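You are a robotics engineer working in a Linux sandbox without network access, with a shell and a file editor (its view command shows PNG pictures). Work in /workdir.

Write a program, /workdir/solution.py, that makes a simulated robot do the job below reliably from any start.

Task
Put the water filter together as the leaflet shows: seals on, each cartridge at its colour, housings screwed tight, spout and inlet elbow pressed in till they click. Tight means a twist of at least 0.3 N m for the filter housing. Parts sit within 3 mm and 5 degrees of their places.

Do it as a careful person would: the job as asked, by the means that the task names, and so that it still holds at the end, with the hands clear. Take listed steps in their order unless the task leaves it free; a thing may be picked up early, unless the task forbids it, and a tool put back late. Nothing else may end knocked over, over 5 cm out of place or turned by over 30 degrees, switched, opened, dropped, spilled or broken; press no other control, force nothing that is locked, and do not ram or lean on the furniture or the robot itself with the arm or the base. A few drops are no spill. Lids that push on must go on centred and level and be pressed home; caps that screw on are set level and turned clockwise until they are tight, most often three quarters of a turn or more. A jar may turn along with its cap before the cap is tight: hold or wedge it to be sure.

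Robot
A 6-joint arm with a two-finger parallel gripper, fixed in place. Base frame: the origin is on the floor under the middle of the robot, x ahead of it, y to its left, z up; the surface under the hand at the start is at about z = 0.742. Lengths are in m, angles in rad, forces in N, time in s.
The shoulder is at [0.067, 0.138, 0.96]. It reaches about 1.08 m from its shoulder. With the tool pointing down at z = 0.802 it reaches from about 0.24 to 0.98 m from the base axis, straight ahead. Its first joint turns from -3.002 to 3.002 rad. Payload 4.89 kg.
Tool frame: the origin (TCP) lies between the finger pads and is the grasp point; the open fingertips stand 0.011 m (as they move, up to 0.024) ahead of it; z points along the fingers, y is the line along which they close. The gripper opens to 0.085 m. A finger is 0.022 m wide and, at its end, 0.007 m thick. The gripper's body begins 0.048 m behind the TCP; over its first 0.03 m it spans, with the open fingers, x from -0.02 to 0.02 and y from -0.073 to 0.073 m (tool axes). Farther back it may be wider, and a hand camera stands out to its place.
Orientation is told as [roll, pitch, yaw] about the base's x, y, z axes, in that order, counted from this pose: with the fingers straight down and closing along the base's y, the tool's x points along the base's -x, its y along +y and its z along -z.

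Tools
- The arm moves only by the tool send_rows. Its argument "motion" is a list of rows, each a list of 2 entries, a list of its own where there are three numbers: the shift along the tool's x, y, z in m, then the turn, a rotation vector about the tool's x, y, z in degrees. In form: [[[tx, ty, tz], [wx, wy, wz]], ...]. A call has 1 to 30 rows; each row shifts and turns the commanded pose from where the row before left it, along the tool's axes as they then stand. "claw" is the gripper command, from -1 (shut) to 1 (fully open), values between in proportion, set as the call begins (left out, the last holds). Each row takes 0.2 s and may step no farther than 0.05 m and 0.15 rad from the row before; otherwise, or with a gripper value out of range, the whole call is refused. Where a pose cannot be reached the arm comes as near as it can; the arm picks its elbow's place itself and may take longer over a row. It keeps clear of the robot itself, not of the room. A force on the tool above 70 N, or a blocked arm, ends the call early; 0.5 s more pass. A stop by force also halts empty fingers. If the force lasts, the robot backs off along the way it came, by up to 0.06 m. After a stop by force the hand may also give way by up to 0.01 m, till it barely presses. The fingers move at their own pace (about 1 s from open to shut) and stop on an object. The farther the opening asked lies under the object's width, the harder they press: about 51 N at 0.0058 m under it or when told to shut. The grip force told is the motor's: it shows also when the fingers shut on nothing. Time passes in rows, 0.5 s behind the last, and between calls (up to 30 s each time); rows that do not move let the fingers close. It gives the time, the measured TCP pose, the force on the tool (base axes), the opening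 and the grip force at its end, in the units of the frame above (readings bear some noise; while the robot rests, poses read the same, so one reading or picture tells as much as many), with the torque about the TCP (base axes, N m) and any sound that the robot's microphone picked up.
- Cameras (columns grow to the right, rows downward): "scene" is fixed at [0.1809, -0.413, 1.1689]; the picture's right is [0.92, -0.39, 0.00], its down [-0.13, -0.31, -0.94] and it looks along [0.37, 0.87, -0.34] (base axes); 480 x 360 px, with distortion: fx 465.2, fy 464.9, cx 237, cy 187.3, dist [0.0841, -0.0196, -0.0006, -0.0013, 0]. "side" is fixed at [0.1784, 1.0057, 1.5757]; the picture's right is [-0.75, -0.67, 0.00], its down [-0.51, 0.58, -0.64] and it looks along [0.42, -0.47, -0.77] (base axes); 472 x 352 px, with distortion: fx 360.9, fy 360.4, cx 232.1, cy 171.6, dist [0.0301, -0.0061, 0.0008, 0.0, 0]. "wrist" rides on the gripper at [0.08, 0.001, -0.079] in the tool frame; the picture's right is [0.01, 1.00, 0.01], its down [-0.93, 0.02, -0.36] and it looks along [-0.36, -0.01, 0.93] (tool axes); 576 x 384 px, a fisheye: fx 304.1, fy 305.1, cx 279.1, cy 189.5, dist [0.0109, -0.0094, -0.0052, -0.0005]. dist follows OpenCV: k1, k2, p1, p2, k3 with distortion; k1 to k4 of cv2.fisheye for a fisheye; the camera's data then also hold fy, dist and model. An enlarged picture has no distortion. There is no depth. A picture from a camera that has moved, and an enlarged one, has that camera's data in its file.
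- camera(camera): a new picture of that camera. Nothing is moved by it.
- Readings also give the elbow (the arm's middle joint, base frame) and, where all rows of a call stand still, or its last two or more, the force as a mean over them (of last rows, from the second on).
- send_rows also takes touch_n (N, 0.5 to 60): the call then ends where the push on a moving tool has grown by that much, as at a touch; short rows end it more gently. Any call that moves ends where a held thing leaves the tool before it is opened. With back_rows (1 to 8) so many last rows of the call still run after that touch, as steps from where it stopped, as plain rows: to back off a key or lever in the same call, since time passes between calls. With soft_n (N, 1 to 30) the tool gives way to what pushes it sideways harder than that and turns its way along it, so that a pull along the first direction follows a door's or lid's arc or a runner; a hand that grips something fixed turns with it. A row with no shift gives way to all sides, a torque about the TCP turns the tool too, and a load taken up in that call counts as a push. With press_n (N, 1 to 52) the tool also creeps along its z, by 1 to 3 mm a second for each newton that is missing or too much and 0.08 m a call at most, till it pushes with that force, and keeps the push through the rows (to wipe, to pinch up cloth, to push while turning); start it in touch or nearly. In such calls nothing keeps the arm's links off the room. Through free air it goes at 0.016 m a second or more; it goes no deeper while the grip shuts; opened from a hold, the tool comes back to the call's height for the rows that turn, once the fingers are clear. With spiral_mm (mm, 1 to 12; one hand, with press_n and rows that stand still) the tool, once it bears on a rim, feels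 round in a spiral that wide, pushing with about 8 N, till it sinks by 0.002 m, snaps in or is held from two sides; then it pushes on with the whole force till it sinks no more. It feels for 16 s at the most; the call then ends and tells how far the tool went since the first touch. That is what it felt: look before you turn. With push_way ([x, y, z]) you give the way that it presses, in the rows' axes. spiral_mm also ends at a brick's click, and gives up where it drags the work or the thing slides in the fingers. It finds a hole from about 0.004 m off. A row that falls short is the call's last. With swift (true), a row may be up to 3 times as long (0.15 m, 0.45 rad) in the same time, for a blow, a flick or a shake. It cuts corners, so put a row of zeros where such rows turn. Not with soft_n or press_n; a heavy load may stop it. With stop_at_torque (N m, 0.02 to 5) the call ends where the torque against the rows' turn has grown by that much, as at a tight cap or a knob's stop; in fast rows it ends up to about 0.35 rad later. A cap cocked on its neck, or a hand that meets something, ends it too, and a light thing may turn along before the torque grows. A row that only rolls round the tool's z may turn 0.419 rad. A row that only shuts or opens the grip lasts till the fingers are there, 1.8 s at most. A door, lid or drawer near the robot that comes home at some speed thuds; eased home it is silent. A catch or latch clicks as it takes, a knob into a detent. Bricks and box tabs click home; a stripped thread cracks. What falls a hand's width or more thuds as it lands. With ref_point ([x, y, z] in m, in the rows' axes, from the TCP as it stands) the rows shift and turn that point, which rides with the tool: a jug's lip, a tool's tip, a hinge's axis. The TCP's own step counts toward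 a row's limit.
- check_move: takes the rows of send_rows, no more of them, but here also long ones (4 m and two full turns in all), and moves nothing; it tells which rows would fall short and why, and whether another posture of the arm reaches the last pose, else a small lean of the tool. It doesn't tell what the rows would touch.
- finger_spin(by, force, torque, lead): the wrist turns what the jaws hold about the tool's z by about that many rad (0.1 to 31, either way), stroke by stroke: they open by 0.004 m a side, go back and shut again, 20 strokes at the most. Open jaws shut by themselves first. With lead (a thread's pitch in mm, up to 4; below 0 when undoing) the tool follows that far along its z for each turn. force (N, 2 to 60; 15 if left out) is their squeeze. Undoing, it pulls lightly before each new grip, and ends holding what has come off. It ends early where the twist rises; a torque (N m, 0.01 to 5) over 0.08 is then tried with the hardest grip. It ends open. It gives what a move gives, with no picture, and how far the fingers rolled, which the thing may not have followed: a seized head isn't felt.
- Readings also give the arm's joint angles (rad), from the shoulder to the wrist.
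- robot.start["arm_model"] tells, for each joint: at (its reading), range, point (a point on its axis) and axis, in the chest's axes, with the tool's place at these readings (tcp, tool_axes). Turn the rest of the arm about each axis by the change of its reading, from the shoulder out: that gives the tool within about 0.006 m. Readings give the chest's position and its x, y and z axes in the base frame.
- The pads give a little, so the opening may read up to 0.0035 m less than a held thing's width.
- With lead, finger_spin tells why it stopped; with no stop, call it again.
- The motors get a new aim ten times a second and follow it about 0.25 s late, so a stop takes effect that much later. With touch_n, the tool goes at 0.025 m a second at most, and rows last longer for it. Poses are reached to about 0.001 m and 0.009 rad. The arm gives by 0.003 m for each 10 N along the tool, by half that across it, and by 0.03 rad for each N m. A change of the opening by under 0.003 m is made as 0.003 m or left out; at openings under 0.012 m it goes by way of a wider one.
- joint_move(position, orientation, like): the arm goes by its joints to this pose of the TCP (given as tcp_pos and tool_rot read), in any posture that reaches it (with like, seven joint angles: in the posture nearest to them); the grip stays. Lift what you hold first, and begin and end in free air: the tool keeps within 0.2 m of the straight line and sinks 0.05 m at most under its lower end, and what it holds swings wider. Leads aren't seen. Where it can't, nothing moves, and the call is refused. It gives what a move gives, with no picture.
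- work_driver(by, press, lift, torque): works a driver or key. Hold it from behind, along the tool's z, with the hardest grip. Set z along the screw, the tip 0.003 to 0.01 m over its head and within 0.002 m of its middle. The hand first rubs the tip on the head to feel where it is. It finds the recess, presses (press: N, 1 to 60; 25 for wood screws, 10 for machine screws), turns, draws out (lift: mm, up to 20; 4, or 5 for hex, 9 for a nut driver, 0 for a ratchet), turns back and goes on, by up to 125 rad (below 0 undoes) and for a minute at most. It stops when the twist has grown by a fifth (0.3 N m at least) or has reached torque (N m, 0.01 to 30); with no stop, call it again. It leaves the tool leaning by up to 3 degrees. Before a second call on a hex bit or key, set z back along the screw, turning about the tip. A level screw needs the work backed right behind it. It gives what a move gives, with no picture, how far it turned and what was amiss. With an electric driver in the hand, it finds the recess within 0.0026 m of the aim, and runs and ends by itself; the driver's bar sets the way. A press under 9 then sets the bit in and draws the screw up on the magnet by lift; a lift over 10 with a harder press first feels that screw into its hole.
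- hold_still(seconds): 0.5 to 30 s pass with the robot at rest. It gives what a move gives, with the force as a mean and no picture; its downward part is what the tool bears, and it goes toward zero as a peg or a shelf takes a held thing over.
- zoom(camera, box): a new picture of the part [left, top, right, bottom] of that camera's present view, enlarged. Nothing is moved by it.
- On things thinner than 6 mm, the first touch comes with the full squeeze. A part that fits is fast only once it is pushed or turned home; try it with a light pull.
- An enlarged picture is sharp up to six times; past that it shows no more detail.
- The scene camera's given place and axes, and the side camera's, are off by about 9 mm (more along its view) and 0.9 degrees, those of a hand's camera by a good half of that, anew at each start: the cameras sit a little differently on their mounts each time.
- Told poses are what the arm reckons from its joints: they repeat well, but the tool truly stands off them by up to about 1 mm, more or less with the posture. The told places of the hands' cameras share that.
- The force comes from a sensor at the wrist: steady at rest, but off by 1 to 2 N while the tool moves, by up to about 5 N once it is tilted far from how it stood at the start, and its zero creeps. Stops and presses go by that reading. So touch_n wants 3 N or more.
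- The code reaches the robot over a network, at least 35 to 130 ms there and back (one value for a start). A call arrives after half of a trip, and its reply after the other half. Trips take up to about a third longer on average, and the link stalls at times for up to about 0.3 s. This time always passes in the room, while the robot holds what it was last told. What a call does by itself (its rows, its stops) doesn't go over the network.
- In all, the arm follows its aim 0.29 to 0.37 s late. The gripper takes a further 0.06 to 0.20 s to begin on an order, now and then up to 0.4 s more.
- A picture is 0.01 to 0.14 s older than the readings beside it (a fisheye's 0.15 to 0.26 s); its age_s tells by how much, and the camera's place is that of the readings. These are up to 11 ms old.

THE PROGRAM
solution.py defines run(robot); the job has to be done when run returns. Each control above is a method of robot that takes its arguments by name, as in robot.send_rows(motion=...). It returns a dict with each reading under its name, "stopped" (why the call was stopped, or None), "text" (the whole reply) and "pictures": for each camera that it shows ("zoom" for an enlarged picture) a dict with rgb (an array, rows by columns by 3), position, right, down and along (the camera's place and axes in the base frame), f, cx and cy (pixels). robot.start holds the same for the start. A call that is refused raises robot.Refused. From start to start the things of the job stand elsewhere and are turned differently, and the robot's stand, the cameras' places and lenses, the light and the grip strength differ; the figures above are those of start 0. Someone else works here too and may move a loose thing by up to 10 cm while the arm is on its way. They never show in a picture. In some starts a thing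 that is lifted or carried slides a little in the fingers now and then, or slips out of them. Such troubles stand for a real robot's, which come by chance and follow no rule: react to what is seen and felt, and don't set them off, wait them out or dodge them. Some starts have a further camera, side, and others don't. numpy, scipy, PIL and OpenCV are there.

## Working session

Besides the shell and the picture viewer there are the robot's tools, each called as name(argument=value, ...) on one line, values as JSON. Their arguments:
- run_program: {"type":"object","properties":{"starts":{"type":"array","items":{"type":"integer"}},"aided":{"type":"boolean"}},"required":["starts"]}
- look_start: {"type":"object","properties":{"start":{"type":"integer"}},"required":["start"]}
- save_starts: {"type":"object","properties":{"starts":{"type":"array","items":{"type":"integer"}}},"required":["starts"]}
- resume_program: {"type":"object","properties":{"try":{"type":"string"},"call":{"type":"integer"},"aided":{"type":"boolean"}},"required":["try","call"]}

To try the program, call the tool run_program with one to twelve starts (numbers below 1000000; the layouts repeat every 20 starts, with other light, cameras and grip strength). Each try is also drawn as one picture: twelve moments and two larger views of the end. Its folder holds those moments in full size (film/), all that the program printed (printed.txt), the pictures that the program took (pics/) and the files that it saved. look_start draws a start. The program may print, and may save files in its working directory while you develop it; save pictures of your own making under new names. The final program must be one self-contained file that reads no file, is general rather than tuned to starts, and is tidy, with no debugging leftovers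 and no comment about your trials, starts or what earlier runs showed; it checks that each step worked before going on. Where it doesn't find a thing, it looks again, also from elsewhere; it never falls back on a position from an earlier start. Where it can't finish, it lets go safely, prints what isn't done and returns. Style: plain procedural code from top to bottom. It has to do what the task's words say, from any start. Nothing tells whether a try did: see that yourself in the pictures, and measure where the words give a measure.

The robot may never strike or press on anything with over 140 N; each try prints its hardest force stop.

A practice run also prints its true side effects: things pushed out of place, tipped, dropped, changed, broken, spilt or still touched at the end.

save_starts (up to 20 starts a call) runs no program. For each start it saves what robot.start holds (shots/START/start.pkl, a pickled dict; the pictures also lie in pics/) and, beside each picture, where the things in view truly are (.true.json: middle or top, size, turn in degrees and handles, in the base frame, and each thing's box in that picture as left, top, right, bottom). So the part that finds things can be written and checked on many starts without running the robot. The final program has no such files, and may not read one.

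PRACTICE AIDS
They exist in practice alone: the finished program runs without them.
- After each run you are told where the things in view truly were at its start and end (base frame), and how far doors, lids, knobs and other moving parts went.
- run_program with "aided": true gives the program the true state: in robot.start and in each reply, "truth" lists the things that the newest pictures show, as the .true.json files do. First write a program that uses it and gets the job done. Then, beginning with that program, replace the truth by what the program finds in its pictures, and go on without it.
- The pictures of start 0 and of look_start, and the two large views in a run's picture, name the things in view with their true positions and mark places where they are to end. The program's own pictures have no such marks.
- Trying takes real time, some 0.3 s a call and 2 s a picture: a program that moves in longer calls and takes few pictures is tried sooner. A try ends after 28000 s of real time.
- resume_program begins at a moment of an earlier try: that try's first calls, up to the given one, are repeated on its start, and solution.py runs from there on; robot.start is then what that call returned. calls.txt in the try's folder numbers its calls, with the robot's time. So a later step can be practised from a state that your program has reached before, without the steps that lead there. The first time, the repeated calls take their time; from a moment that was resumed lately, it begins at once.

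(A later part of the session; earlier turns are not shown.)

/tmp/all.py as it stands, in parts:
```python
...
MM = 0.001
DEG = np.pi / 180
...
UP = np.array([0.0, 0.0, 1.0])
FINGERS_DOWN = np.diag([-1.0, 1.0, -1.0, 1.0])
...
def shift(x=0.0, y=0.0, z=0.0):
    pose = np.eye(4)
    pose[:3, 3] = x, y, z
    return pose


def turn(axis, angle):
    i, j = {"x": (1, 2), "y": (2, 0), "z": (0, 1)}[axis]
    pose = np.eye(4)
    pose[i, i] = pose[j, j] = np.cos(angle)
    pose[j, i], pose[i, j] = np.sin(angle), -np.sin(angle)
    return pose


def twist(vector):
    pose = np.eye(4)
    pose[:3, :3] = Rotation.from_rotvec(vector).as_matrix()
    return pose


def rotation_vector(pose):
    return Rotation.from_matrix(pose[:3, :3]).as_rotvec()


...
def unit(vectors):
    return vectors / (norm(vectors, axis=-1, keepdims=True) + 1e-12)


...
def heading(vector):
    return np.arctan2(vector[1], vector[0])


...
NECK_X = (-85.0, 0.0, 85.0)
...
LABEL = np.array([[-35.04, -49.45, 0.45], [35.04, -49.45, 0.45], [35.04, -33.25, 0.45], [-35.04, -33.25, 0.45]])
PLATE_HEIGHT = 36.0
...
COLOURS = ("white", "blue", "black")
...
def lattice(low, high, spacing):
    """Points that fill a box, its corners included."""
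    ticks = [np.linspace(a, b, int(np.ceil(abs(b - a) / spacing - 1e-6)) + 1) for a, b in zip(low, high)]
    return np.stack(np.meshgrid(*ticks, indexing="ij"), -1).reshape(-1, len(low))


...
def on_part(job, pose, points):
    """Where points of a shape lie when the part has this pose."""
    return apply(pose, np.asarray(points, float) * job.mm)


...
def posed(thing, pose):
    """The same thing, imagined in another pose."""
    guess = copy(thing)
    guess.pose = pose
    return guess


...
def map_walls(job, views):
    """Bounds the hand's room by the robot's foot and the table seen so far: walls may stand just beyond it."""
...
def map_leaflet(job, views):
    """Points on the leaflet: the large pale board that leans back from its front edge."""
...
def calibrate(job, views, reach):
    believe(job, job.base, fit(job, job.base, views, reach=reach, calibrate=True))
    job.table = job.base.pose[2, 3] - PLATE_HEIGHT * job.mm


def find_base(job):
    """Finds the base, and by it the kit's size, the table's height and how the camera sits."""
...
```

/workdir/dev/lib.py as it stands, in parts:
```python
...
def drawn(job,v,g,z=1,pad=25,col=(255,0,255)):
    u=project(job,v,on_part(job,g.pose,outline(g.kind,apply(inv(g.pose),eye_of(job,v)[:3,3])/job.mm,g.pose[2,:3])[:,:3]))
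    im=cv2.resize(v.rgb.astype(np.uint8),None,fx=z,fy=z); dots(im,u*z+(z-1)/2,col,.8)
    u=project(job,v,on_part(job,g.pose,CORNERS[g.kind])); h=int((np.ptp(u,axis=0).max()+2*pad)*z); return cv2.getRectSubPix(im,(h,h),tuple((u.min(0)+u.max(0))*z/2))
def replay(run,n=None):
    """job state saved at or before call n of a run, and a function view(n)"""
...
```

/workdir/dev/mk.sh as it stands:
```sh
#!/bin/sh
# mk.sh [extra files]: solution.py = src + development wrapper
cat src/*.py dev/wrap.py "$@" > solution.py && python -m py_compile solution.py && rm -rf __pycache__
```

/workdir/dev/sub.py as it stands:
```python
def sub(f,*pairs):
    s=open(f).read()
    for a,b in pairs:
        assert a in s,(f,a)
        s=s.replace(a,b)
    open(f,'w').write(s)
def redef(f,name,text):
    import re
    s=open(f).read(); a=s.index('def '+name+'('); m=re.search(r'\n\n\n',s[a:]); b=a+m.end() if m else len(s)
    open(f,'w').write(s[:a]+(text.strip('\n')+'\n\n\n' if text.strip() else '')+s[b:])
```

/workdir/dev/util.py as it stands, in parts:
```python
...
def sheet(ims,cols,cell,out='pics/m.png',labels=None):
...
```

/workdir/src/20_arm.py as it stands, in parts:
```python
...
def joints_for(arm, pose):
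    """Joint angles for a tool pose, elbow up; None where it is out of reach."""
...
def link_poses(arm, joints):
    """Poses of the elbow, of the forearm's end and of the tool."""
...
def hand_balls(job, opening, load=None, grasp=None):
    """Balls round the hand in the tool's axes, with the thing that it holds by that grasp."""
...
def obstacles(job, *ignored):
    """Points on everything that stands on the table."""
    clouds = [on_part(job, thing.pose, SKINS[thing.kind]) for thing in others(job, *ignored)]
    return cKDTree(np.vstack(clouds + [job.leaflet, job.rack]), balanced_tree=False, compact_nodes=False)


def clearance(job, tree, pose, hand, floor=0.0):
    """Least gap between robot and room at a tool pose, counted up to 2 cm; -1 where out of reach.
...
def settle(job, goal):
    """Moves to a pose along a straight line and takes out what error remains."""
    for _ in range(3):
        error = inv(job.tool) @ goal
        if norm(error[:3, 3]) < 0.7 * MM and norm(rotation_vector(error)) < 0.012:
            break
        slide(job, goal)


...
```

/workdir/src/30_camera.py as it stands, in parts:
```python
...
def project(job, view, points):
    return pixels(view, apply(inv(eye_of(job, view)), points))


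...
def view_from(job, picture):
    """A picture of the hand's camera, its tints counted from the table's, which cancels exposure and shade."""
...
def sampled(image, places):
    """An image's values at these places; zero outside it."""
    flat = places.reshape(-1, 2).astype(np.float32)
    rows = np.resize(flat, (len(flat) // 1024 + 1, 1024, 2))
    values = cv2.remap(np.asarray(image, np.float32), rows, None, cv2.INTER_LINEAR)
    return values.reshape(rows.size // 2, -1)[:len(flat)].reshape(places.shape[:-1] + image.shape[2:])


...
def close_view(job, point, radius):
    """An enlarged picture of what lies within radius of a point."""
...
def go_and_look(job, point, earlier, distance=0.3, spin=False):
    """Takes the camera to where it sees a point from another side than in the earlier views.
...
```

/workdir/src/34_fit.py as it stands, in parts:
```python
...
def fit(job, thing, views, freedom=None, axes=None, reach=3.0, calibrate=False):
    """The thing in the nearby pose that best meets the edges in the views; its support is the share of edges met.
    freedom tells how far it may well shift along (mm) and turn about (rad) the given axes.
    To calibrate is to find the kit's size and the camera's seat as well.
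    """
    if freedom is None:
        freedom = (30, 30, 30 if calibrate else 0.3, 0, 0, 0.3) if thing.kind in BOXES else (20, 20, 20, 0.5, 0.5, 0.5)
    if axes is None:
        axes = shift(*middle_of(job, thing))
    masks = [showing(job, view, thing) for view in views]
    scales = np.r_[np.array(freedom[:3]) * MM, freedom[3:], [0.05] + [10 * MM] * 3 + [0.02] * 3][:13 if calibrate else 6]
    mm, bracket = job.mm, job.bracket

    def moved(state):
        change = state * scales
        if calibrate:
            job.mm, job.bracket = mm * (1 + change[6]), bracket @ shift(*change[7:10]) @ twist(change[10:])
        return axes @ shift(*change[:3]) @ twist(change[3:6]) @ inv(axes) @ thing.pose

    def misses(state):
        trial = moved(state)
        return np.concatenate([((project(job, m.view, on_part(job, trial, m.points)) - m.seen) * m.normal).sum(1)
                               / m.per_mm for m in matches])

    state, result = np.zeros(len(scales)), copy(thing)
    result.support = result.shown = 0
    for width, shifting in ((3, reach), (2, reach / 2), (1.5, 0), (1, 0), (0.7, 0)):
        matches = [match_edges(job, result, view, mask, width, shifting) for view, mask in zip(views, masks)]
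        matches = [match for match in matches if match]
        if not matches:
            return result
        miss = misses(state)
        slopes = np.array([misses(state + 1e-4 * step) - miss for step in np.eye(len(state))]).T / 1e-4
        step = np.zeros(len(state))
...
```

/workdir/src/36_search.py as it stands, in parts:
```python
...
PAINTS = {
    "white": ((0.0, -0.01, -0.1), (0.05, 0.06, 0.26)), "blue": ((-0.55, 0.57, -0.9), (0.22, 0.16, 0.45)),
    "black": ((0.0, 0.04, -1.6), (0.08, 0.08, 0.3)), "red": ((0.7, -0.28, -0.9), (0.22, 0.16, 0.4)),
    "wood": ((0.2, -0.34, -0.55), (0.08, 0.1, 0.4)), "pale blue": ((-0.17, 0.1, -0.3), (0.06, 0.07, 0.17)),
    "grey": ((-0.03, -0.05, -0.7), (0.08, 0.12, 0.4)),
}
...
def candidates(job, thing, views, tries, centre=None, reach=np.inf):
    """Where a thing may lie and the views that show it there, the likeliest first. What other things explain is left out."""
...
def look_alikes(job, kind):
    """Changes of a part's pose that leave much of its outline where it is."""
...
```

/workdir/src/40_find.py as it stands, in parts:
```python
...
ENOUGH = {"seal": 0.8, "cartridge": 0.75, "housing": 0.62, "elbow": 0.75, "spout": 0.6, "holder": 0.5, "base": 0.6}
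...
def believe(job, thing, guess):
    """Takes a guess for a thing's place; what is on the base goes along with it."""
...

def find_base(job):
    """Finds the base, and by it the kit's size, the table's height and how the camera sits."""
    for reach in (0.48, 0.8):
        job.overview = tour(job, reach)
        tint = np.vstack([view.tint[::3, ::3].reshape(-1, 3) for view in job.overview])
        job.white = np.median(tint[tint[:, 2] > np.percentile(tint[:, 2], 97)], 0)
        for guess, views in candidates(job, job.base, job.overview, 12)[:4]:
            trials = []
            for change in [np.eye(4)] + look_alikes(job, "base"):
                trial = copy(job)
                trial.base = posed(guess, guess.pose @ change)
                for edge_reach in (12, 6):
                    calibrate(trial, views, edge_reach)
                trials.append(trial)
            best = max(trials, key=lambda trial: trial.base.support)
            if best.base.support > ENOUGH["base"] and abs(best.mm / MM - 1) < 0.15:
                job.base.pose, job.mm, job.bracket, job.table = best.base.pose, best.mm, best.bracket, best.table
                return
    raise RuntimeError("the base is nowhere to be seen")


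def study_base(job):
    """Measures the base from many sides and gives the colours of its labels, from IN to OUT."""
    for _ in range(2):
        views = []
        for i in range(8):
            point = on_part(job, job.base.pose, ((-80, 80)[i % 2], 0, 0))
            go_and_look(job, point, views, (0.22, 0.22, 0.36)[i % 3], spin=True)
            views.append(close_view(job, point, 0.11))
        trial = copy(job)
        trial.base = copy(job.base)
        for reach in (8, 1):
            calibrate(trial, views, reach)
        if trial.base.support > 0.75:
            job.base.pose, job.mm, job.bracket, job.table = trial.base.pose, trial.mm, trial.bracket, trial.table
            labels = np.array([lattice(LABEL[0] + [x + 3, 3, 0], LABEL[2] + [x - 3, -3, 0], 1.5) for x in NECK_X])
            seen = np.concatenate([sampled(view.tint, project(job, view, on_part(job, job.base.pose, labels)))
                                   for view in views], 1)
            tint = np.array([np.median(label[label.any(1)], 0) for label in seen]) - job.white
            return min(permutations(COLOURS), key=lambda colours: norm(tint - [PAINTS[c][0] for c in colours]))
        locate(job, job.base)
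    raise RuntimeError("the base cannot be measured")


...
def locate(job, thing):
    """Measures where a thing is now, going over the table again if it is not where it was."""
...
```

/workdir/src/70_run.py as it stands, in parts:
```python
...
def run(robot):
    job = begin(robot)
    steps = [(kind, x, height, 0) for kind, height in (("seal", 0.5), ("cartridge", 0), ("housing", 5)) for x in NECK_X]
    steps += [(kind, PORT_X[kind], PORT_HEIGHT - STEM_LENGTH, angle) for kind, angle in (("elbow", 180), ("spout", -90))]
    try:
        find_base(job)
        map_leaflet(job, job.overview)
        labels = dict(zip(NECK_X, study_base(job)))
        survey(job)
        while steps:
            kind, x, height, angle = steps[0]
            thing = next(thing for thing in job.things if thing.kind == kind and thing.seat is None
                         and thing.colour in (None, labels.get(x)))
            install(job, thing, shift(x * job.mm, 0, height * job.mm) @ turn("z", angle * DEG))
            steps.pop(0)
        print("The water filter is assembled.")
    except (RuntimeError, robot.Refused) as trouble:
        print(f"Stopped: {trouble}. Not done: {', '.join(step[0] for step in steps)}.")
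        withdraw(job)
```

View /workdir/pics/m.png

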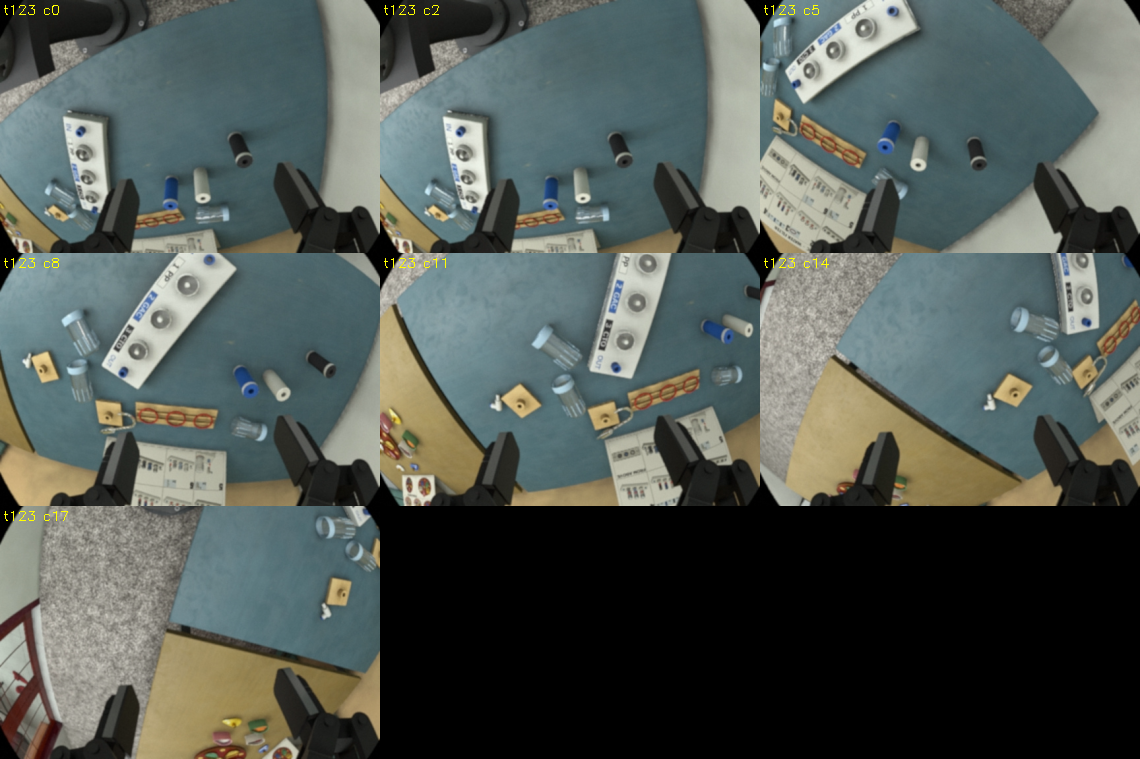

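```bash
cd /workdir && cat >> dev/lib.py <<'EOF'
def fresh(run):
    """job as at the start of a run, with the first tour's views"""
    job,view=replay(run); n=int(open(glob.glob(f'runs/{run}*')[0]+'/log.txt').readline().split()[1][1:])
    job.mm,job.table,job.bracket,job.table_tint,job.load=MM,.742,np.eye(4),None,None; job.leaflet=job.rack=np.zeros((1,3)); job.random=np.random.default_rng(0)
    for t in job.things: t.pose=t.seat=None
    R=pickle.load(open(glob.glob(f'runs/{run}*')[0]+'/views.pkl','rb'))[0]; view_from(job,{**R[1],'rgb':cv2.imdecode(R[1]['rgb'],1)})
    job.overview=[view(k) for k in view.all if 0<k<=n]; map_walls(job,job.overview); view.n=n
    return job,view
EOF
cat > /tmp/t1.py <<'EOF'
exec(open('dev/lib.py').read())
job,view=fresh('022_start121')
ims=[]
for guess,views in candidates(job,job.base,job.overview,12)[:2]:
    print(np.round(guess.pose[:3,3],3),heading(guess.pose[:3,0])/DEG,guess.support)
    for change in [np.eye(4)]+look_alikes(job,'base'):
        trial=copy(job); trial.base=posed(guess,guess.pose@change)
        for r in (12,6): calibrate(trial,views,r)
        print('  ',np.round(trial.base.pose[:3,3],3),round(heading(trial.base.pose[:3,0])/DEG),'%.2f %.3f'%(trial.base.support,trial.mm*1e3),np.round(trial.bracket[:3,3]*1e3),np.round(rotation_vector(trial.bracket)*1e3))
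tour=lambda job,r:job.overview
find_base(job)
C=view.after(view.n,8)
ims=[drawn(job,v,job.base) for v in C[:4]]
for r in (8,1):
    calibrate(job,C,r); trial=job;print('  ',np.round(trial.base.pose[:3,3],3),round(heading(trial.base.pose[:3,0])/DEG),'%.2f %.3f'%(trial.base.support,trial.mm*1e3),np.round(trial.bracket[:3,3]*1e3),np.round(rotation_vector(trial.bracket)*1e3))
sheet(ims,4,300)
EOF
python /tmp/t1.py
```

```text
[0.554 0.137 0.778] 114.66755090255249 0.3970880211780278
   [0.588 0.144 0.766] 115 0.78 1.120 [ 5. 20.  7.] [-17.  12.  -7.]
   [0.575 0.142 0.781] 121 0.27 1.018 [-2.  9.  4.] [-10.  12.   6.]
   [0.543 0.13  0.789] 109 0.30 0.989 [4. 3. 2.] [ 7. -4.  2.]
   [0.553 0.13  0.792] -66 0.50 1.043 [-2. -4. -0.] [-20.  14.   1.]
   [0.55  0.13  0.792] 114 0.78 1.039 [ 2. -4.  0.] [-14.   8.  -0.]
   [0.588 0.144 0.766] 115 0.77 1.121 [ 5. 20.  7.] [-17.  12.  -6.]
   [0.544 0.171 0.773] 114 0.28 1.001 [-18.  -2.  -3.] [-5. 44. -8.]
   [0.59  0.138 0.766] 114 0.72 1.119 [ 1. 21.  7.] [-17.   5.   5.]
   [0.515 0.21  0.792] 114 0.59 1.030 [-1. -2.  1.] [-11.  11.   2.]
   [0.603 0.072 0.766] 115 0.33 1.029 [13.  0. -1.] [-17.  -3. -18.]
[0.559 0.126 0.778] 114.16822600710606 0.3595068137573005
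   [0.588 0.144 0.766] 115 0.77 1.121 [ 5. 20.  7.] [-17.  12.  -7.]
   [0.56  0.133 0.778] 119 0.27 1.003 [3. 9. 4.] [ 26. -11.  18.]
   [0.561 0.126 0.791] 107 0.28 0.968 [6. 4. 3.] [12. -8.  6.]
   [0.553 0.129 0.792] -66 0.50 1.044 [-2. -4. -0.] [-20.  14.   2.]
   [0.588 0.144 0.766] 115 0.76 1.121 [ 4. 20.  7.] [-17.  12.  -5.]
   [0.598 0.128 0.763] 113 0.43 1.074 [-2. 27.  9.] [-7.  5. 10.]
   [0.55  0.131 0.791] 115 0.72 1.038 [ 4. -4. -0.] [-13.   4.  -0.]
   [0.569 0.103 0.767] 114 0.29 1.039 [ -2. -18.  -9.] [-27.   5.  -4.]
   [0.515 0.209 0.792] 114 0.59 1.031 [-1. -2.  1.] [-11.  10.   3.]
   [0.629 0.055 0.766] 114 0.37 1.118 [ 3. 18.  7.] [-23.   9.  -3.]
   [0.55  0.134 0.786] 115 0.93 1.043 [ 3. -2.  6.] [-1. 11. -8.]
   [0.55  0.134 0.786] 115 0.93 1.043 [ 3. -2.  6.] [-1. 11. -8.]
```

```bash
cd /workdir && cat > /tmp/e3.py <<'EOF'
exec(open('dev/sub.py').read())
sub('src/34_fit.py',
('''[0.05] + [10 * MM] * 3 + [0.02] * 3][:13 if calibrate else 6]
    mm, bracket = job.mm, job.bracket
''','''[0.04] + [5 * MM] * 3 + [0.02] * 3][:13 if calibrate else 6]
    state = np.r_[np.zeros(6), job.mm / MM - 1, job.bracket[:3, 3], rotation_vector(job.bracket)][:len(scales)] / scales
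'''),
('''job.mm, job.bracket = mm * (1 + change[6]), bracket @ shift(*change[7:10]) @ twist(change[10:])''',
 '''job.mm, job.bracket = MM * (1 + change[6]), shift(*change[7:10]) @ twist(change[10:])'''),
('''    state, result = np.zeros(len(scales)), copy(thing)
''','''    result = copy(thing)
'''))
sub('src/40_find.py',('''        for reach in (8, 1):''','''        for reach in (8, 4, 1):'''),
('''        locate(job, job.base)
    raise RuntimeError("the base cannot be measured")''','''        find_base(job)
    raise RuntimeError("the base cannot be measured")'''),
('''    for _ in range(2):
        views = []
        for i in range(8):''','''    for _ in range(3):
        views = []
        for i in range(8):'''))
redef('src/20_arm.py','travel','''
def raised(job, joints, level, reach):
    """Joint angles that bring the tool up to a level over the table, and in to that reach from the shoulder."""
    _, wrist, tool = link_poses(job.arm, joints)
    rise, out = max(job.table + level - tool[2, 3], 0), (tool[:3, 3] - job.arm.shoulder) * (1 - UP)
    result = joints_for(job.arm, shift(*(rise * UP - max(norm(out) - reach, 0) * unit(out))) @ tool)
    if result is None:
        return joints - np.array([0, 1, 0, 1, 0, 0]) * min(rise / norm((wrist[:3, 3] - job.arm.shoulder)[:2]), 0.6)
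    return result


def route_through(job, corners):
    """Tool poses, a row's step apart, along straight lines between joint angles."""
    route = [job.tool]
    for a, b in zip(corners, corners[1:]):
        fine = [link_poses(job.arm, q)[2] for q in np.linspace(a, b, int(np.abs(b - a).sum() / 0.012) + 1)]
        for pose in fine[1:]:
            step = inv(route[-1]) @ pose
            if pose is fine[-1] or norm(step[:3, 3]) > 0.032 or np.trace(step) < 2 + 2 * np.cos(0.125):
                route.append(pose)
    return route[1:]


def travel(job, goal, opening=None):
    """Moves through free air by the joints, arching as high and as far in as the things and the walls demand."""
    last = joints_for(job.arm, goal)
    if last is None:
        raise RuntimeError("a pose is out of reach")
    tree = obstacles(job)
    hand = hand_balls(job, max(opening or 0, job.reading["opening"]), job.load, job.grasp)
    at_ends = min([gap for pose in (job.tool, goal) if (gap := clearance(job, tree, pose, hand)) > -1] + [0.015])
    arches = [(level, np.inf) for level in (0.0, 0.15, 0.21, 0.27, 0.33, 0.4)] + [(0.33, 0.55), (0.33, 0.38)]
    routes = []
    for level, reach in arches[2 * (norm(goal[:2, 3] - job.tool[:2, 3]) > 0.15):]:
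        first, second = (raised(job, joints, level, np.inf) for joints in (job.joints, last))
        inner = [raised(job, joints, 0, reach) for joints in (first, second)]
        route = route_through(job, [job.joints, first, *inner, second, last]) + [goal]
        routes.append((min(gap for pose in route if (gap := clearance(job, tree, pose, hand)) > -1), route))
        if routes[-1][0] >= at_ends - 0.001:
            break
    gap, route = max(routes, key=lambda entry: entry[0])
    if gap < min(at_ends, 0) - 0.004:
        raise RuntimeError("there is no free way for the arm")
    follow(job, route, opening)
''')
EOF
python /tmp/e3.py && python /tmp/t1.py | tail -14 && cat > /tmp/t2.py <<'EOF'
exec(open('dev/lib.py').read())
job,view=replay('022_start123',17)
follow=lambda job,route,opening:print(len(route),np.round(route[-1][:3,3],2))
stations = [shift(*job.arm.shoulder[:2], job.table + 0.34) @ turn("z", pan * DEG) @ shift(radius) @ FINGERS_DOWN
                for radius, step in ((0.42, 27), (0.75, 18)) for pan in range(-108, 109, step)]
for p in stations:
    if clearance(job,obstacles(job),p,hand_balls(job,.085))>.019:
        t=time.time(); travel(job,p); print(round(time.time()-t,2),end=' ')
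EOF
python /tmp/t2.py; dev/mk.sh
```

```text
[nan nan nan] nan 0
2 [ 0.31 -0.34  1.08]
0.0 7 [ 0.43 -0.19  1.08]
0.01 13 [0.48 0.   1.08]
0.01 18 [0.43 0.19 1.08]
0.01 24 [0.31 0.34 1.08]
0.01 30 [0.13 0.42 1.08]
0.02 18 [ 0.77 -0.23  1.08]
0.09 21 [0.81 0.   1.08]
0.02 26 [0.77 0.23 1.08]
0.02 31 [0.67 0.44 1.08]
0.02 36 [0.5  0.61 1.08]
0.03 /tmp/all.py:786: RuntimeWarning: invalid value encountered in divide
  state = np.r_[np.zeros(6), job.mm / MM - 1, job.bracket[:3, 3], rotation_vector(job.bracket)][:len(scales)] / scales
Traceback (most recent call last):
  File "/tmp/t1.py", line 9, in <module>
    print('  ',np.round(trial.base.pose[:3,3],3),round(heading(trial.base.pose[:3,0])/DEG),'%.2f %.3f'%(trial.base.support,trial.mm*1e3),np.round(trial.bracket[:3,3]*1e3),np.round(rotation_vector(trial.bracket)*1e3))
                                                 ~~~~~^^^^^^^^^^^^^^^^^^^^^^^^^^^^^^^^^^^^
ValueError: cannot convert float NaN to integer
```

```bash
cd /workdir && cat > /tmp/e4.py <<'EOF'
exec(open('dev/sub.py').read())
sub('src/34_fit.py',
('''    state = np.r_[np.zeros(6), job.mm / MM - 1, job.bracket[:3, 3], rotation_vector(job.bracket)][:len(scales)] / scales
''','''    state = np.zeros(len(scales))
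    if calibrate:
        state[6:] = np.r_[job.mm / MM - 1, job.bracket[:3, 3], rotation_vector(job.bracket)] / scales[6:]
'''))
EOF
python /tmp/e4.py && python /tmp/t1.py | tail -24 | cut -c1-90; dev/mk.sh
```

```text
[0.554 0.137 0.778] 114.66755090255249 0.3970880211780278
   [0.586 0.144 0.767] 115 0.73 1.119 [ 4. 15.  6.] [-25.  14.  -7.]
   [0.569 0.144 0.783] 121 0.28 1.022 [3. 4. 2.] [-14.  10.  -2.]
   [0.542 0.128 0.793] 109 0.31 0.986 [1. 0. 0.] [-0.  0.  5.]
   [0.552 0.13  0.793] -66 0.51 1.041 [-1. -2. -1.] [-14.  12.   1.]
   [0.553 0.129 0.792] 114 0.78 1.043 [ 0. -2. -1.] [-14.   7.   3.]
   [0.586 0.144 0.767] 115 0.73 1.119 [ 4. 15.  6.] [-25.  14.  -7.]
   [0.546 0.18  0.762] 115 0.26 1.010 [-3.  1. -0.] [  3.  25. -19.]
   [0.593 0.132 0.765] 114 0.41 1.070 [ 4. 13.  6.] [-29.   1.   4.]
   [0.514 0.208 0.794] 114 0.60 1.026 [-0. -1. -0.] [-7.  9.  2.]
   [0.608 0.066 0.764] 114 0.33 1.027 [4. 2. 1.] [-19.   1.  -4.]
[0.559 0.126 0.778] 114.16822600710606 0.3595068137573005
   [0.586 0.144 0.767] 115 0.73 1.119 [ 4. 15.  6.] [-25.  14.  -7.]
   [0.562 0.142 0.781] 120 0.26 1.013 [2. 3. 2.] [ 5. 11.  9.]
   [0.56  0.122 0.794] 107 0.29 0.965 [3. 1. 1.] [ 7. -7. 12.]
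   [0.552 0.13  0.793] -66 0.51 1.041 [-1. -2. -1.] [-14.  12.   0.]
   [0.586 0.144 0.767] 115 0.73 1.119 [ 4. 15.  6.] [-25.  14.  -7.]
   [0.594 0.133 0.766] 114 0.40 1.071 [ 5. 14.  6.] [-31.   2.   3.]
   [0.579 0.139 0.767] 115 0.59 1.099 [6. 8. 3.] [-26.  -2.   1.]
   [0.583 0.097 0.758] 113 0.28 1.032 [ 1. -0. -0.] [ -5. -17.  12.]
   [0.514 0.209 0.794] 114 0.60 1.026 [-0. -1. -0.] [-8.  9.  2.]
   [0.628 0.048 0.767] 114 0.36 1.121 [-0. 12.  5.] [-35.   4.   8.]
   [0.55  0.134 0.786] 115 0.93 1.043 [ 3. -2.  6.] [-0. 11. -8.]
   [0.55  0.134 0.786] 115 0.93 1.043 [ 3. -2.  6.] [-0. 11. -8.]
```

```bash
cd /workdir && cat > /tmp/e5.py <<'EOF'
exec(open('dev/sub.py').read())
f='src/40_find.py'
redef(f,'calibrate','''
def calibrate(job, guess, views, enough):
    """Fits the base, and by it the kit's size, the table's height and how the camera sits; tells whether it fits."""
    trials = []
    for change in [np.eye(4)] + look_alikes(job, "base"):
        trial, base = copy(job), posed(guess, guess.pose @ change)
        for reach in (10, 5, 1):
            base = fit(trial, base, views, reach=reach, calibrate=True)
        trials.append((base.support - 10 * norm(trial.bracket[:3, 3]), trial, base))
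        if trials[-1][0] > 0.8:
            break
    _, trial, base = max(trials, key=lambda entry: entry[0])
    if base.support < enough or abs(trial.mm / MM - 1) > 0.15:
        return False
    job.mm, job.bracket, job.table = trial.mm, trial.bracket, base.pose[2, 3] - PLATE_HEIGHT * trial.mm
    believe(job, job.base, base)
    return True
''')
redef(f,'find_base','''
def find_base(job):
    for reach in (0.48, 0.8):
        job.overview = tour(job, reach)
        tint = np.vstack([view.tint[::3, ::3].reshape(-1, 3) for view in job.overview])
        job.white = np.median(tint[tint[:, 2] > np.percentile(tint[:, 2], 97)], 0)
        for guess, views in candidates(job, job.base, job.overview, 12)[:4]:
            if calibrate(job, guess, views, ENOUGH["base"]):
                return
    raise RuntimeError("the base is nowhere to be seen")
''')
redef(f,'study_base','''
def study_base(job):
    """Finds the base, measures it from many sides and gives the colours of its labels, from IN to OUT."""
    for _ in range(3):
        find_base(job)
        map_leaflet(job, job.overview)
        views = []
        for i in range(8):
            point = on_part(job, job.base.pose, ((-80, 80)[i % 2], 0, 0))
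            go_and_look(job, point, views, (0.22, 0.22, 0.36)[i % 3], spin=True)
            views.append(close_view(job, point, 0.11))
        if calibrate(job, job.base, views, 0.75):
            labels = np.array([lattice(LABEL[0] + [x + 3, 3, 0], LABEL[2] + [x - 3, -3, 0], 1.5) for x in NECK_X])
            seen = np.concatenate([sampled(view.tint, project(job, view, on_part(job, job.base.pose, labels)))
                                   for view in views], 1)
            tint = np.array([np.median(label[label.any(1)], 0) for label in seen]) - job.white
            return min(permutations(COLOURS), key=lambda colours: norm(tint - [PAINTS[c][0] for c in colours]))
    raise RuntimeError("the base cannot be measured")
''')
sub('src/70_run.py',('''        find_base(job)
        map_leaflet(job, job.overview)
''',''))
EOF
python /tmp/e5.py && cat > /tmp/t1.py <<'EOF'
exec(open('dev/lib.py').read())
for r in ('022_start121','022_start125'):
    job,view=fresh(r); tour=lambda job,r:job.overview; t=time.time()
    find_base(job); print(np.round(job.base.pose[:3,3],3),job.base.support,job.mm,time.time()-t)
    print(calibrate(job,job.base,view.after(view.n,8),.75),np.round(job.base.pose[:3,3],4),job.base.support,job.mm,time.time()-t)
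EOF
python /tmp/t1.py; dev/mk.sh
```

```text
[0.552 0.129 0.792] 0.7783115991763898 0.0010412670243270768 11.117844104766846
True [0.5497 0.134  0.7858] 0.9340359094457455 0.0010429440277034143 12.366177320480347
[ 0.377 -0.457  0.779] 0.7999086340794883 0.0010264051777430115 11.1347496509552
True [ 0.3772 -0.4574  0.7695] 0.9561784445321753 0.0010288245664883202 12.366034984588623
```

run_program(starts=[120,121,122,123,124,125], aided=true)

```text
start 120: the program ran to its end; ended at 1039 s after 537 calls; force stops 0; side effects: none; picture: runs/023_start120/film.png
truly, at the start (base frame, m): filter base middle [0.572, 0.523, 0.771], turned -95.0 degrees; housing seal middle [0.716, 0.6, 0.76], turned -86.0 degrees; white filter cartridge middle [0.424, 0.643, 0.79], turned 133.0 degrees; housing seal middle [0.722, 0.526, 0.76], turned -86.0 degrees; blue filter cartridge middle [0.656, 0.789, 0.79], turned 106.0 degrees; housing seal middle [0.727, 0.453, 0.76], turned -86.0 degrees; black filter cartridge middle [0.444, 0.793, 0.79], turned -148.0 degrees; filter housing middle [0.531, 0.224, 0.77], turned -73.0 degrees; filter housing middle [0.721, 0.164, 0.77], turned 101.0 degrees; filter housing middle [0.776, 0.35, 0.77], turned 17.0 degrees; filter spout middle [0.566, 0.072, 0.759], turned -131.0 degrees; inlet elbow middle [0.815, 0.673, 0.751], turned 126.0 degrees
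truly, at the end (base frame, m): filter base middle [0.574, 0.521, 0.771], turned -95.0 degrees; housing seal middle [0.574, 0.521, 0.781], turned -123.0 degrees; white filter cartridge middle [0.582, 0.606, 0.827], turned 128.0 degrees; housing seal middle [0.58, 0.606, 0.781], turned -95.0 degrees; blue filter cartridge middle [0.575, 0.522, 0.827], turned 110.0 degrees; housing seal middle [0.566, 0.437, 0.781], turned -74.0 degrees; black filter cartridge middle [0.568, 0.437, 0.827], turned -142.0 degrees; filter housing middle [0.581, 0.606, 0.836], turned -107.0 degrees; filter housing middle [0.574, 0.521, 0.836], turned 55.0 degrees; filter housing middle [0.567, 0.437, 0.836], turned -69.0 degrees; filter spout middle [0.566, 0.072, 0.76], turned -131.0 degrees; inlet elbow middle [0.815, 0.673, 0.751], turned 126.0 degrees; elbow holder middle [0.755, 0.786, 0.758], turned 95.0 degrees; seal holder middle [0.722, 0.526, 0.75], turned -86.0 degrees; leaflet middle [0.951, 0.565, 0.867], turned -87.0 degrees
Mishap with the elbow: the hand cannot get at the elbow
Mishap with the elbow: the hand cannot get at the elbow
dev stop: mishaps
t 1016 real 2526 cpu 151 mishaps at [518, 536]

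start 121: the program ran to its end; ended at 1292 s after 670 calls; force stops 0; side effects: none; picture: runs/023_start121/film.png
truly, at the start (base frame, m): filter base middle [0.55, 0.134, 0.779], turned 115.0 degrees; housing seal middle [0.772, 0.199, 0.768], turned -80.0 degrees; white filter cartridge middle [0.386, 0.309, 0.799], turned -109.0 degrees; housing seal middle [0.785, 0.123, 0.768], turned -80.0 degrees; blue filter cartridge middle [0.672, 0.516, 0.799], turned -133.0 degrees; housing seal middle [0.798, 0.048, 0.768], turned -80.0 degrees; black filter cartridge middle [0.549, -0.085, 0.799], turned 100.0 degrees; filter housing middle [0.581, 0.401, 0.803], turned -78.0 degrees; filter housing middle [0.597, -0.222, 0.777], turned -55.0 degrees; filter housing middle [0.755, -0.179, 0.777], turned -10.0 degrees; filter spout middle [0.778, -0.073, 0.842], turned -83.0 degrees; inlet elbow middle [0.765, 0.296, 0.757], turned 26.0 degrees
truly, at the end (base frame, m): filter base middle [0.551, 0.135, 0.779], turned 115.0 degrees; housing seal middle [0.587, 0.054, 0.788], turned -80.0 degrees; white filter cartridge middle [0.588, 0.054, 0.836], turned -113.0 degrees; housing seal middle [0.551, 0.135, 0.788], turned -87.0 degrees; blue filter cartridge middle [0.55, 0.135, 0.836], turned -130.0 degrees; housing seal middle [0.514, 0.215, 0.788], turned -63.0 degrees; black filter cartridge middle [0.514, 0.216, 0.836], turned 107.0 degrees; filter housing middle [0.513, 0.216, 0.846], turned 51.0 degrees; filter housing middle [0.588, 0.055, 0.846], turned -83.0 degrees; filter housing middle [0.551, 0.135, 0.846], turned 175.0 degrees; filter spout middle [0.506, 0.288, 0.865], turned 117.0 degrees; inlet elbow middle [0.62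, -0.015, 0.814], turned 115.0 degrees; elbow holder middle [0.841, 0.33, 0.765], turned -97.0 degrees; seal holder middle [0.785, 0.123, 0.757], turned -80.0 degrees
Mishap with the housing: the housing is not where it was
The water filter is assembled.
t 1292 real 3286 cpu 126 mishaps at [294]

start 122: the program ran to its end; ended at 1220 s after 645 calls; force stops 0; side effects: none; picture: runs/023_start122/film.png
truly, at the start (base frame, m): filter base middle [0.625, -0.007, 0.771], turned -83.0 degrees; housing seal middle [0.776, 0.101, 0.76], turned -93.0 degrees; white filter cartridge middle [0.774, 0.218, 0.79], turned -77.0 degrees; housing seal middle [0.773, 0.029, 0.76], turned -93.0 degrees; blue filter cartridge middle [0.57, 0.253, 0.79], turned 125.0 degrees; housing seal middle [0.77, -0.042, 0.76], turned -93.0 degrees; black filter cartridge middle [0.845, 0.214, 0.79], turned 154.0 degrees; filter housing middle [0.48, -0.242, 0.769], turned -75.0 degrees; filter housing middle [0.57, -0.405, 0.769], turned 47.0 degrees; filter housing middle [0.708, -0.258, 0.769], turned -163.0 degrees; filter spout middle [0.816, -0.238, 0.751], turned -139.0 degrees; inlet elbow middle [0.923, 0.224, 0.75], turned -62.0 degrees
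truly, at the end (base frame, m): filter base middle [0.626, -0.008, 0.771], turned -86.0 degrees; housing seal middle [0.626, -0.008, 0.78], turned -73.0 degrees; white filter cartridge middle [0.621, 0.077, 0.826], turned -79.0 degrees; housing seal middle [0.619, 0.077, 0.78], turned -102.0 degrees; blue filter cartridge middle [0.627, -0.008, 0.828], turned 116.0 degrees; housing seal middle [0.633, -0.092, 0.78], turned -84.0 degrees; black filter cartridge middle [0.633, -0.093, 0.826], turned 151.0 degrees; filter housing middle [0.633, -0.093, 0.835], turned 36.0 degrees; filter housing middle [0.626, -0.008, 0.835], turned 86.0 degrees; filter housing middle [0.62, 0.077, 0.835], turned -158.0 degrees; filter spout middle [0.615, -0.16, 0.854], turned -84.0 degrees; inlet elbow middle [0.614, 0.15, 0.805], turned -85.0 degrees; spout holder middle [0.843, -0.156, 0.758], turned -150.0 degrees; leaflet middle [1.025, -0.14, 0.869], turned -93.0 degrees; seal holder middle [0.774, 0.027, 0.75], turned -93.0 degrees
The water filter is assembled.
t 1220 real 2674 cpu 125 mishaps at []

start 123: the program ran to its end; ended at 633 s after 357 calls; force stops 0; side effects: lf housing1 is still touched; picture: runs/023_start123/film.png
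truly, at the start (base frame, m): filter base middle [0.445, 0.132, 0.76], turned -17.0 degrees; housing seal middle [0.672, 0.323, 0.75], turned -77.0 degrees; white filter cartridge middle [0.488, 0.433, 0.779], turned 93.0 degrees; housing seal middle [0.69, 0.25, 0.75], turned -77.0 degrees; blue filter cartridge middle [0.506, 0.354, 0.779], turned -149.0 degrees; housing seal middle [0.707, 0.177, 0.75], turned -77.0 degrees; black filter cartridge middle [0.389, 0.526, 0.779], turned 73.0 degrees; filter housing middle [0.651, 0.456, 0.759], turned 90.0 degrees; filter housing middle [0.535, -0.033, 0.759], turned -51.0 degrees; filter housing middle [0.663, -0.021, 0.759], turned -163.0 degrees; filter spout middle [0.774, 0.089, 0.747], turned -52.0 degrees; inlet elbow middle [0.667, -0.223, 0.74], turned 76.0 degrees
truly, at the end (base frame, m): filter base middle [0.445, 0.132, 0.76], turned -17.0 degrees; housing seal middle [0.444, 0.133, 0.769], turned -95.0 degrees; white filter cartridge middle [0.367, 0.157, 0.814], turned 89.0 degrees; housing seal middle [0.523, 0.108, 0.769], turned -74.0 degrees; blue filter cartridge middle [0.446, 0.132, 0.814], turned -151.0 degrees; housing seal middle [0.366, 0.158, 0.769], turned -67.0 degrees; black filter cartridge middle [0.525, 0.108, 0.814], turned 65.0 degrees; filter housing middle [0.651, 0.456, 0.759], turned 90.0 degrees; filter housing middle [0.365, 0.153, 0.847], turned -35.0 degrees; filter housing middle [0.663, -0.021, 0.759], turned -163.0 degrees; filter spout middle [0.774, 0.089, 0.747], turned -52.0 degrees; inlet elbow middle [0.667, -0.223, 0.74], turned 76.0 degrees; seal holder middle [0.69, 0.25, 0.74], turned -77.0 degrees; spout holder middle [0.749, 0.068, 0.748], turned -77.0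 degrees; elbow holder middle [0.673, -0.15, 0.748], turned -59.0 degrees
Mishap with the housing: the housing is not where it was
Mishap with the housing: the housing does not go over its cartridge
dev stop: mishaps
t 633 real 937 cpu 108 mishaps at [320, 356]

start 124: the program ran to its end; ended at 1320 s after 679 calls; force stops 0; side effects: lf elbow is still touched; picture: runs/023_start124/film.png
truly, at the start (base frame, m): filter base middle [0.669, 0.186, 0.765], turned 106.0 degrees; housing seal middle [0.856, 0.239, 0.756], turned -92.0 degrees; white filter cartridge middle [0.641, 0.51, 0.784], turned 5.0 degrees; housing seal middle [0.853, 0.169, 0.756], turned -92.0 degrees; blue filter cartridge middle [0.762, 0.289, 0.784], turned 175.0 degrees; housing seal middle [0.85, 0.098, 0.756], turned -92.0 degrees; black filter cartridge middle [0.611, 0.432, 0.784], turned -103.0 degrees; filter housing middle [0.517, -0.07, 0.764], turned 172.0 degrees; filter housing middle [0.879, 0.379, 0.764], turned 9.0 degrees; filter housing middle [0.819, -0.165, 0.764], turned -26.0 degrees; filter spout middle [0.838, -0.048, 0.754], turned -100.0 degrees; inlet elbow middle [0.596, -0.178, 0.759], turned 28.0 degrees
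truly, at the end (base frame, m): filter base middle [0.671, 0.187, 0.765], turned 104.0 degrees; housing seal middle [0.65, 0.267, 0.774], turned -108.0 degrees; white filter cartridge middle [0.691, 0.107, 0.819], turned -3.0 degrees; housing seal middle [0.691, 0.107, 0.774], turned -77.0 degrees; blue filter cartridge middle [0.671, 0.187, 0.819], turned 173.0 degrees; housing seal middle [0.671, 0.186, 0.774], turned -71.0 degrees; black filter cartridge middle [0.651, 0.267, 0.819], turned -110.0 degrees; filter housing middle [0.651, 0.267, 0.828], turned -140.0 degrees; filter housing middle [0.671, 0.187, 0.828], turned 59.0 degrees; filter housing middle [0.691, 0.107, 0.828], turned 80.0 degrees; filter spout middle [0.838, -0.048, 0.754], turned -96.0 degrees; inlet elbow middle [0.709, 0.037, 0.799], turned 105.0 degrees; spout holder middle [0.871, -0.021, 0.753], turned -55.0 degrees; seal holder middle [0.852, 0.165, 0.746], turned -93.0 degrees; elbow holder middle [0.605, -0.217, 0.753], turned -47.0 degrees; leaflet middle [1.071, 0.1, 0.878], turned -89.0 degrees
Mishap with the housing: the housing is not where it was
dev stop: time cap
t 1320 real 3305 cpu 170 mishaps at [421]

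start 125: the program ran to its end; ended at 1091 s after 558 calls; force stops 0; side effects: none; picture: runs/023_start125/film.png
truly, at the start (base frame, m): filter base middle [0.377, -0.457, 0.762], turned 130.0 degrees; housing seal middle [0.588, -0.609, 0.752], turned -130.0 degrees; white filter cartridge middle [0.517, -0.249, 0.782], turned 56.0 degrees; housing seal middle [0.54, -0.667, 0.752], turned -130.0 degrees; blue filter cartridge middle [0.623, -0.214, 0.782], turned -90.0 degrees; housing seal middle [0.492, -0.725, 0.752], turned -130.0 degrees; black filter cartridge middle [0.615, -0.425, 0.782], turned -55.0 degrees; filter housing middle [0.212, -0.609, 0.761], turned 42.0 degrees; filter housing middle [0.206, -0.822, 0.786], turned -153.0 degrees; filter housing middle [0.339, -0.701, 0.761], turned -128.0 degrees; filter spout middle [0.436, -0.851, 0.75], turned -83.0 degrees; inlet elbow middle [0.69, -0.541, 0.75], turned 62.0 degrees; elbow holder middle [0.688, -0.5, 0.749], turned -93.0 degrees; seal holder middle [0.54, -0.667, 0.741], turned -130.0 degrees
truly, at the end (base frame, m): filter base middle [0.377, -0.46, 0.762], turned 130.0 degrees; housing seal middle [0.375, -0.46, 0.772], turned -142.0 degrees; white filter cartridge middle [0.434, -0.527, 0.819], turned 60.0 degrees; housing seal middle [0.32, -0.395, 0.772], turned -115.0 degrees; blue filter cartridge middle [0.376, -0.46, 0.819], turned -89.0 degrees; housing seal middle [0.433, -0.526, 0.772], turned -145.0 degrees; black filter cartridge middle [0.32, -0.394, 0.819], turned -57.0 degrees; filter housing middle [0.377, -0.46, 0.828], turned 127.0 degrees; filter housing middle [0.32, -0.394, 0.828], turned 161.0 degrees; filter housing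 middle [0.433, -0.527, 0.828], turned 5.0 degrees; filter spout middle [0.436, -0.851, 0.75], turned -83.0 degrees; inlet elbow middle [0.69, -0.541, 0.75], turned 62.0 degrees; elbow holder middle [0.688, -0.5, 0.749], turned -93.0 degrees; seal holder middle [0.54, -0.673, 0.741], turned -129.0 degrees; leaflet middle [0.701, -0.811, 0.874], turned -127.0 degrees
Mishap with the elbow: the hand cannot get at the elbow
Mishap with the elbow: the hand cannot get at the elbow
dev stop: mishaps
t 1076 real 2870 cpu 145 mishaps at [539, 557]
```

```bash
cd /workdir; sed -n '/== housing/,$p' runs/023_start122/log.txt | cut -c1-260; echo; tail -22 runs/023_start121/log.txt | cut -c1-200
```

```text
 496 c283 == housing real 752
 504 c289 measure housing True 0.81 (758.9 -243.4 769.9) t90 moved 1.3 err[ 0.9 -0.9  0.9]
 504 c290 take housing w 54 cost 0.0 tilt 45 awk 1.2
 521 c300   taken dz -0.8 open 54.3
 527 c303   in hand [-0.5  0.  -1.5] [ 0.   0.3 -0. ] 0.85 err[ 0.6 -0.4  0.9] lean 45
 527 c304   base moved False 0.68 182 [ 0.9 -0.3  0. ]
 534 c307   seated (0.1 -1.2 10.6) t0 [1.8, 2.1, -3.9]
 570 c320   screw  2.9/93.8/0.06
 589 c326   screw  2.9/91.6/0.06
 608 c332   screw  2.9/89.3/0.04
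 625 c338   screw  1.3/87.3/-0.21
 647 c354 measure base True 0.65 (624.8 -7.3 778.1) t0 moved 0.8 err[ 0.8 -0.3  0.1]
 670 c362   push 5 proud 0.0
 670 c362 == housing real 1287
 678 c368 measure housing True 0.77 (534.7 -444.3 769.9) t90 moved 1.7 err[ 0.6 -1.2  0.7]
 678 c369 take housing w 54 cost 0.0 tilt 45 awk 1.2
 697 c379   taken dz 0.0 open 54.3
 704 c382   in hand [ 0.4  0.1 -0.1] [-0.   0.7  0. ] 0.92 err[ 0.2  0.3 -0.3] lean 45
 704 c383   base moved False 0.45 93 [-1.4 -0.6 -0. ]
 713 c388   seated (-0.1 -0.0 9.9) t0 [-0.1, -0.4, 1.2]
 739 c398   screw  2.9/94.6/0.05
 757 c404   screw  2.9/91.8/0.04
 776 c410   screw  2.9/89.4/0.05
 796 c416   screw  0.9/88.1/-0.16
 820 c434 measure base True 0.85 (625.4 -7.1 778.1) t0 moved 0.6 err[ 0.4 -0.1  0.1]
 835 c440   push 5 proud -0.0
 835 c440 == housing real 1814
 843 c446 measure housing True 0.79 (438.2 -211.3 769.4) t90 moved 1.2 err[-0.4 -1.3  0.2]
 843 c447 take housing w 54 cost 0.0 tilt 45 awk 1.2
 860 c455   taken dz -0.3 open 54.3
 867 c458   in hand [2.  0.3 1.8] [-0.1  2.5  0. ] 0.88 err[ 2.5  0.5 -1.7] lean 45
 867 c459   base moved False 0.51 116 [-0.2  0.5  0. ]
 877 c465   seated (0.9 0.0 9.6) t0 [0.3, -1.8, -1.0]
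 904 c475   screw  2.9/94.7/0.04
 924 c481   screw  2.9/92.4/0.04
 944 c487   screw  2.9/89.9/0.03
 962 c493   screw  0.9/88.3/-0.21
 984 c510 measure base True 0.71 (626.5 -8.4 778.1) t0 moved 1.8 err[ 0.5 -0.4  0.1]
1000 c518   push 5 proud -0.1
1000 c518 == elbow real 2345
1012 c527 measure elbow True 0.83 (949.9 227.2 751.8) t91 moved 0.4 err[ 0.8 -0.9  1. ]
1012 c528 take elbow w 35 cost 0.3 tilt 30 awk 3.2
1038 c542   taken dz -3.2 open 34.7
1045 c545   in hand [0.3 0.4 0.3] [-0.2 -0.6 -0. ] 0.95 err[ 1.  -0.5 -0.3] lean 61
1054 c552 measure base True 0.69 (626.7 -8.2 778.0) t0 moved 0.4 err[ 0.7 -0.2  0. ]
1054 c552   base moved True 0.28 169 [ 5.090e+01 -1.581e+02 -1.000e-01]
1066 c555   in hand [ 0.  -0.1  0.2] [ 0.1 -0.5 -0.2] 0.93 err[ 0.4  0.  -0.4] lean 60
1073 c559   seated (0.1 0.1 0.9) t0 [1.3, 1.9, -0.1]
1084 c567   seated (0.0 -0.1 1.2) t0 [1.4, 0.5, -0.6]
1084 c567   turn 28.7 0.79
1106 c580   seated (-0.1 0.1 1.3) t1 [0.2, 0.1, -0.7]
1106 c580   turn -0.7 0.81
1114 c586    ! ['heard: snap'] 
1122 c588   push 52 proud -0.0
1128 c594   seated (-0.1 0.1 0.3) t0 [0.7, 0.5, -0.5]
1128 c594   turn -0.3 0.80
1128 c594 == spout real 2530
1140 c603 measure spout True 0.83 (867.4 -296.1 752.1) t86 moved 0.5 err[ 0.2 -0.9  0.7]
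1140 c604 take spout w 22 cost 0.0 tilt 20 awk 0.2
1166 c614   taken dz -0.4 open 22.1
1172 c617   in hand [0.4 0.2 0.6] [-0.1  0.4  0.1] 0.80 err[-0.8  1.3 -0.6] lean 66
1172 c618   base moved False 0.62 95 [ 1.  -1.8 -0.1]
1177 c620   seated (-0.0 -0.4 1.3) t0 [0.4, 0.5, -0.3]
1190 c628   seated (-0.1 0.0 -2.0) t0 [1.2, 1.2, -1.3]
1190 c628   turn -0.7 0.78
1205 c636    ! ['heard: snap'] 
1220 c645   seated (-0.1 0.0 -2.0) t0 [1.3, -0.6, -0.3]
1220 c645   turn 0.8 0.78

1154 c591   taken dz -0.2 open 36.4
1161 c594   in hand [-0.3  0.  -0.7] [-0.   0.5  0. ] 0.96 err[ 0.2 -0.3  0.2] lean 45
1161 c595   base moved False 0.63 90 [ 0.3 -0.8 -0. ]
1166 c597   seated (0.4 -0.4 1.7) t0 [0.2, 0.9, -0.5]
1178 c605   seated (0.0 -0.0 1.1) t0 [1.2, 0.0, -0.5]
1178 c605   turn 9.7 0.79
1205 c619   seated (-0.1 -0.1 0.9) t0 [-1.7, -3.9, -2.4]
1205 c619   turn -1.0 0.88
1212 c623    ! ['heard: snap'] 
1219 c625   push 52 proud -0.0
1226 c631   seated (0.0 0.1 0.1) t0 [-1.5, -3.8, -2.5]
1226 c631   turn -0.8 0.87
1226 c631 == spout real 3171
1239 c640 measure spout True 0.84 (802.8 -65.9 763.2) t2 moved 2.1 err[ 1.9  1.2 -2.3]
1239 c641 take spout w 9 cost 0.0 tilt 2 awk 0.0
1261 c654   taken dz 0.1 open 8.4
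1271 c658   in hand [0. 0. 0.] [ 0. -0. -0.] 0.00 err[ 0.  -2.2 -2.6] lean 0
1271 c659   base moved False 0.73 75 [-0.3 -1.1 -0. ]
1274 c662    ! ['the tool went since the first touch: [0.0004, -0.0001, -0.0166]', 'heard: snap'] stopped in row 8: it sank and bears again, or is held from two sides
1282 c662   seated (1.5 -1.2 -1.9) t1 [-0.3, 1.1, -1.7]
1292 c670   seated (-0.0 -0.0 -1.1) t0 [0.9, 0.9, -0.6]
1292 c670   turn 2.1 0.81
```

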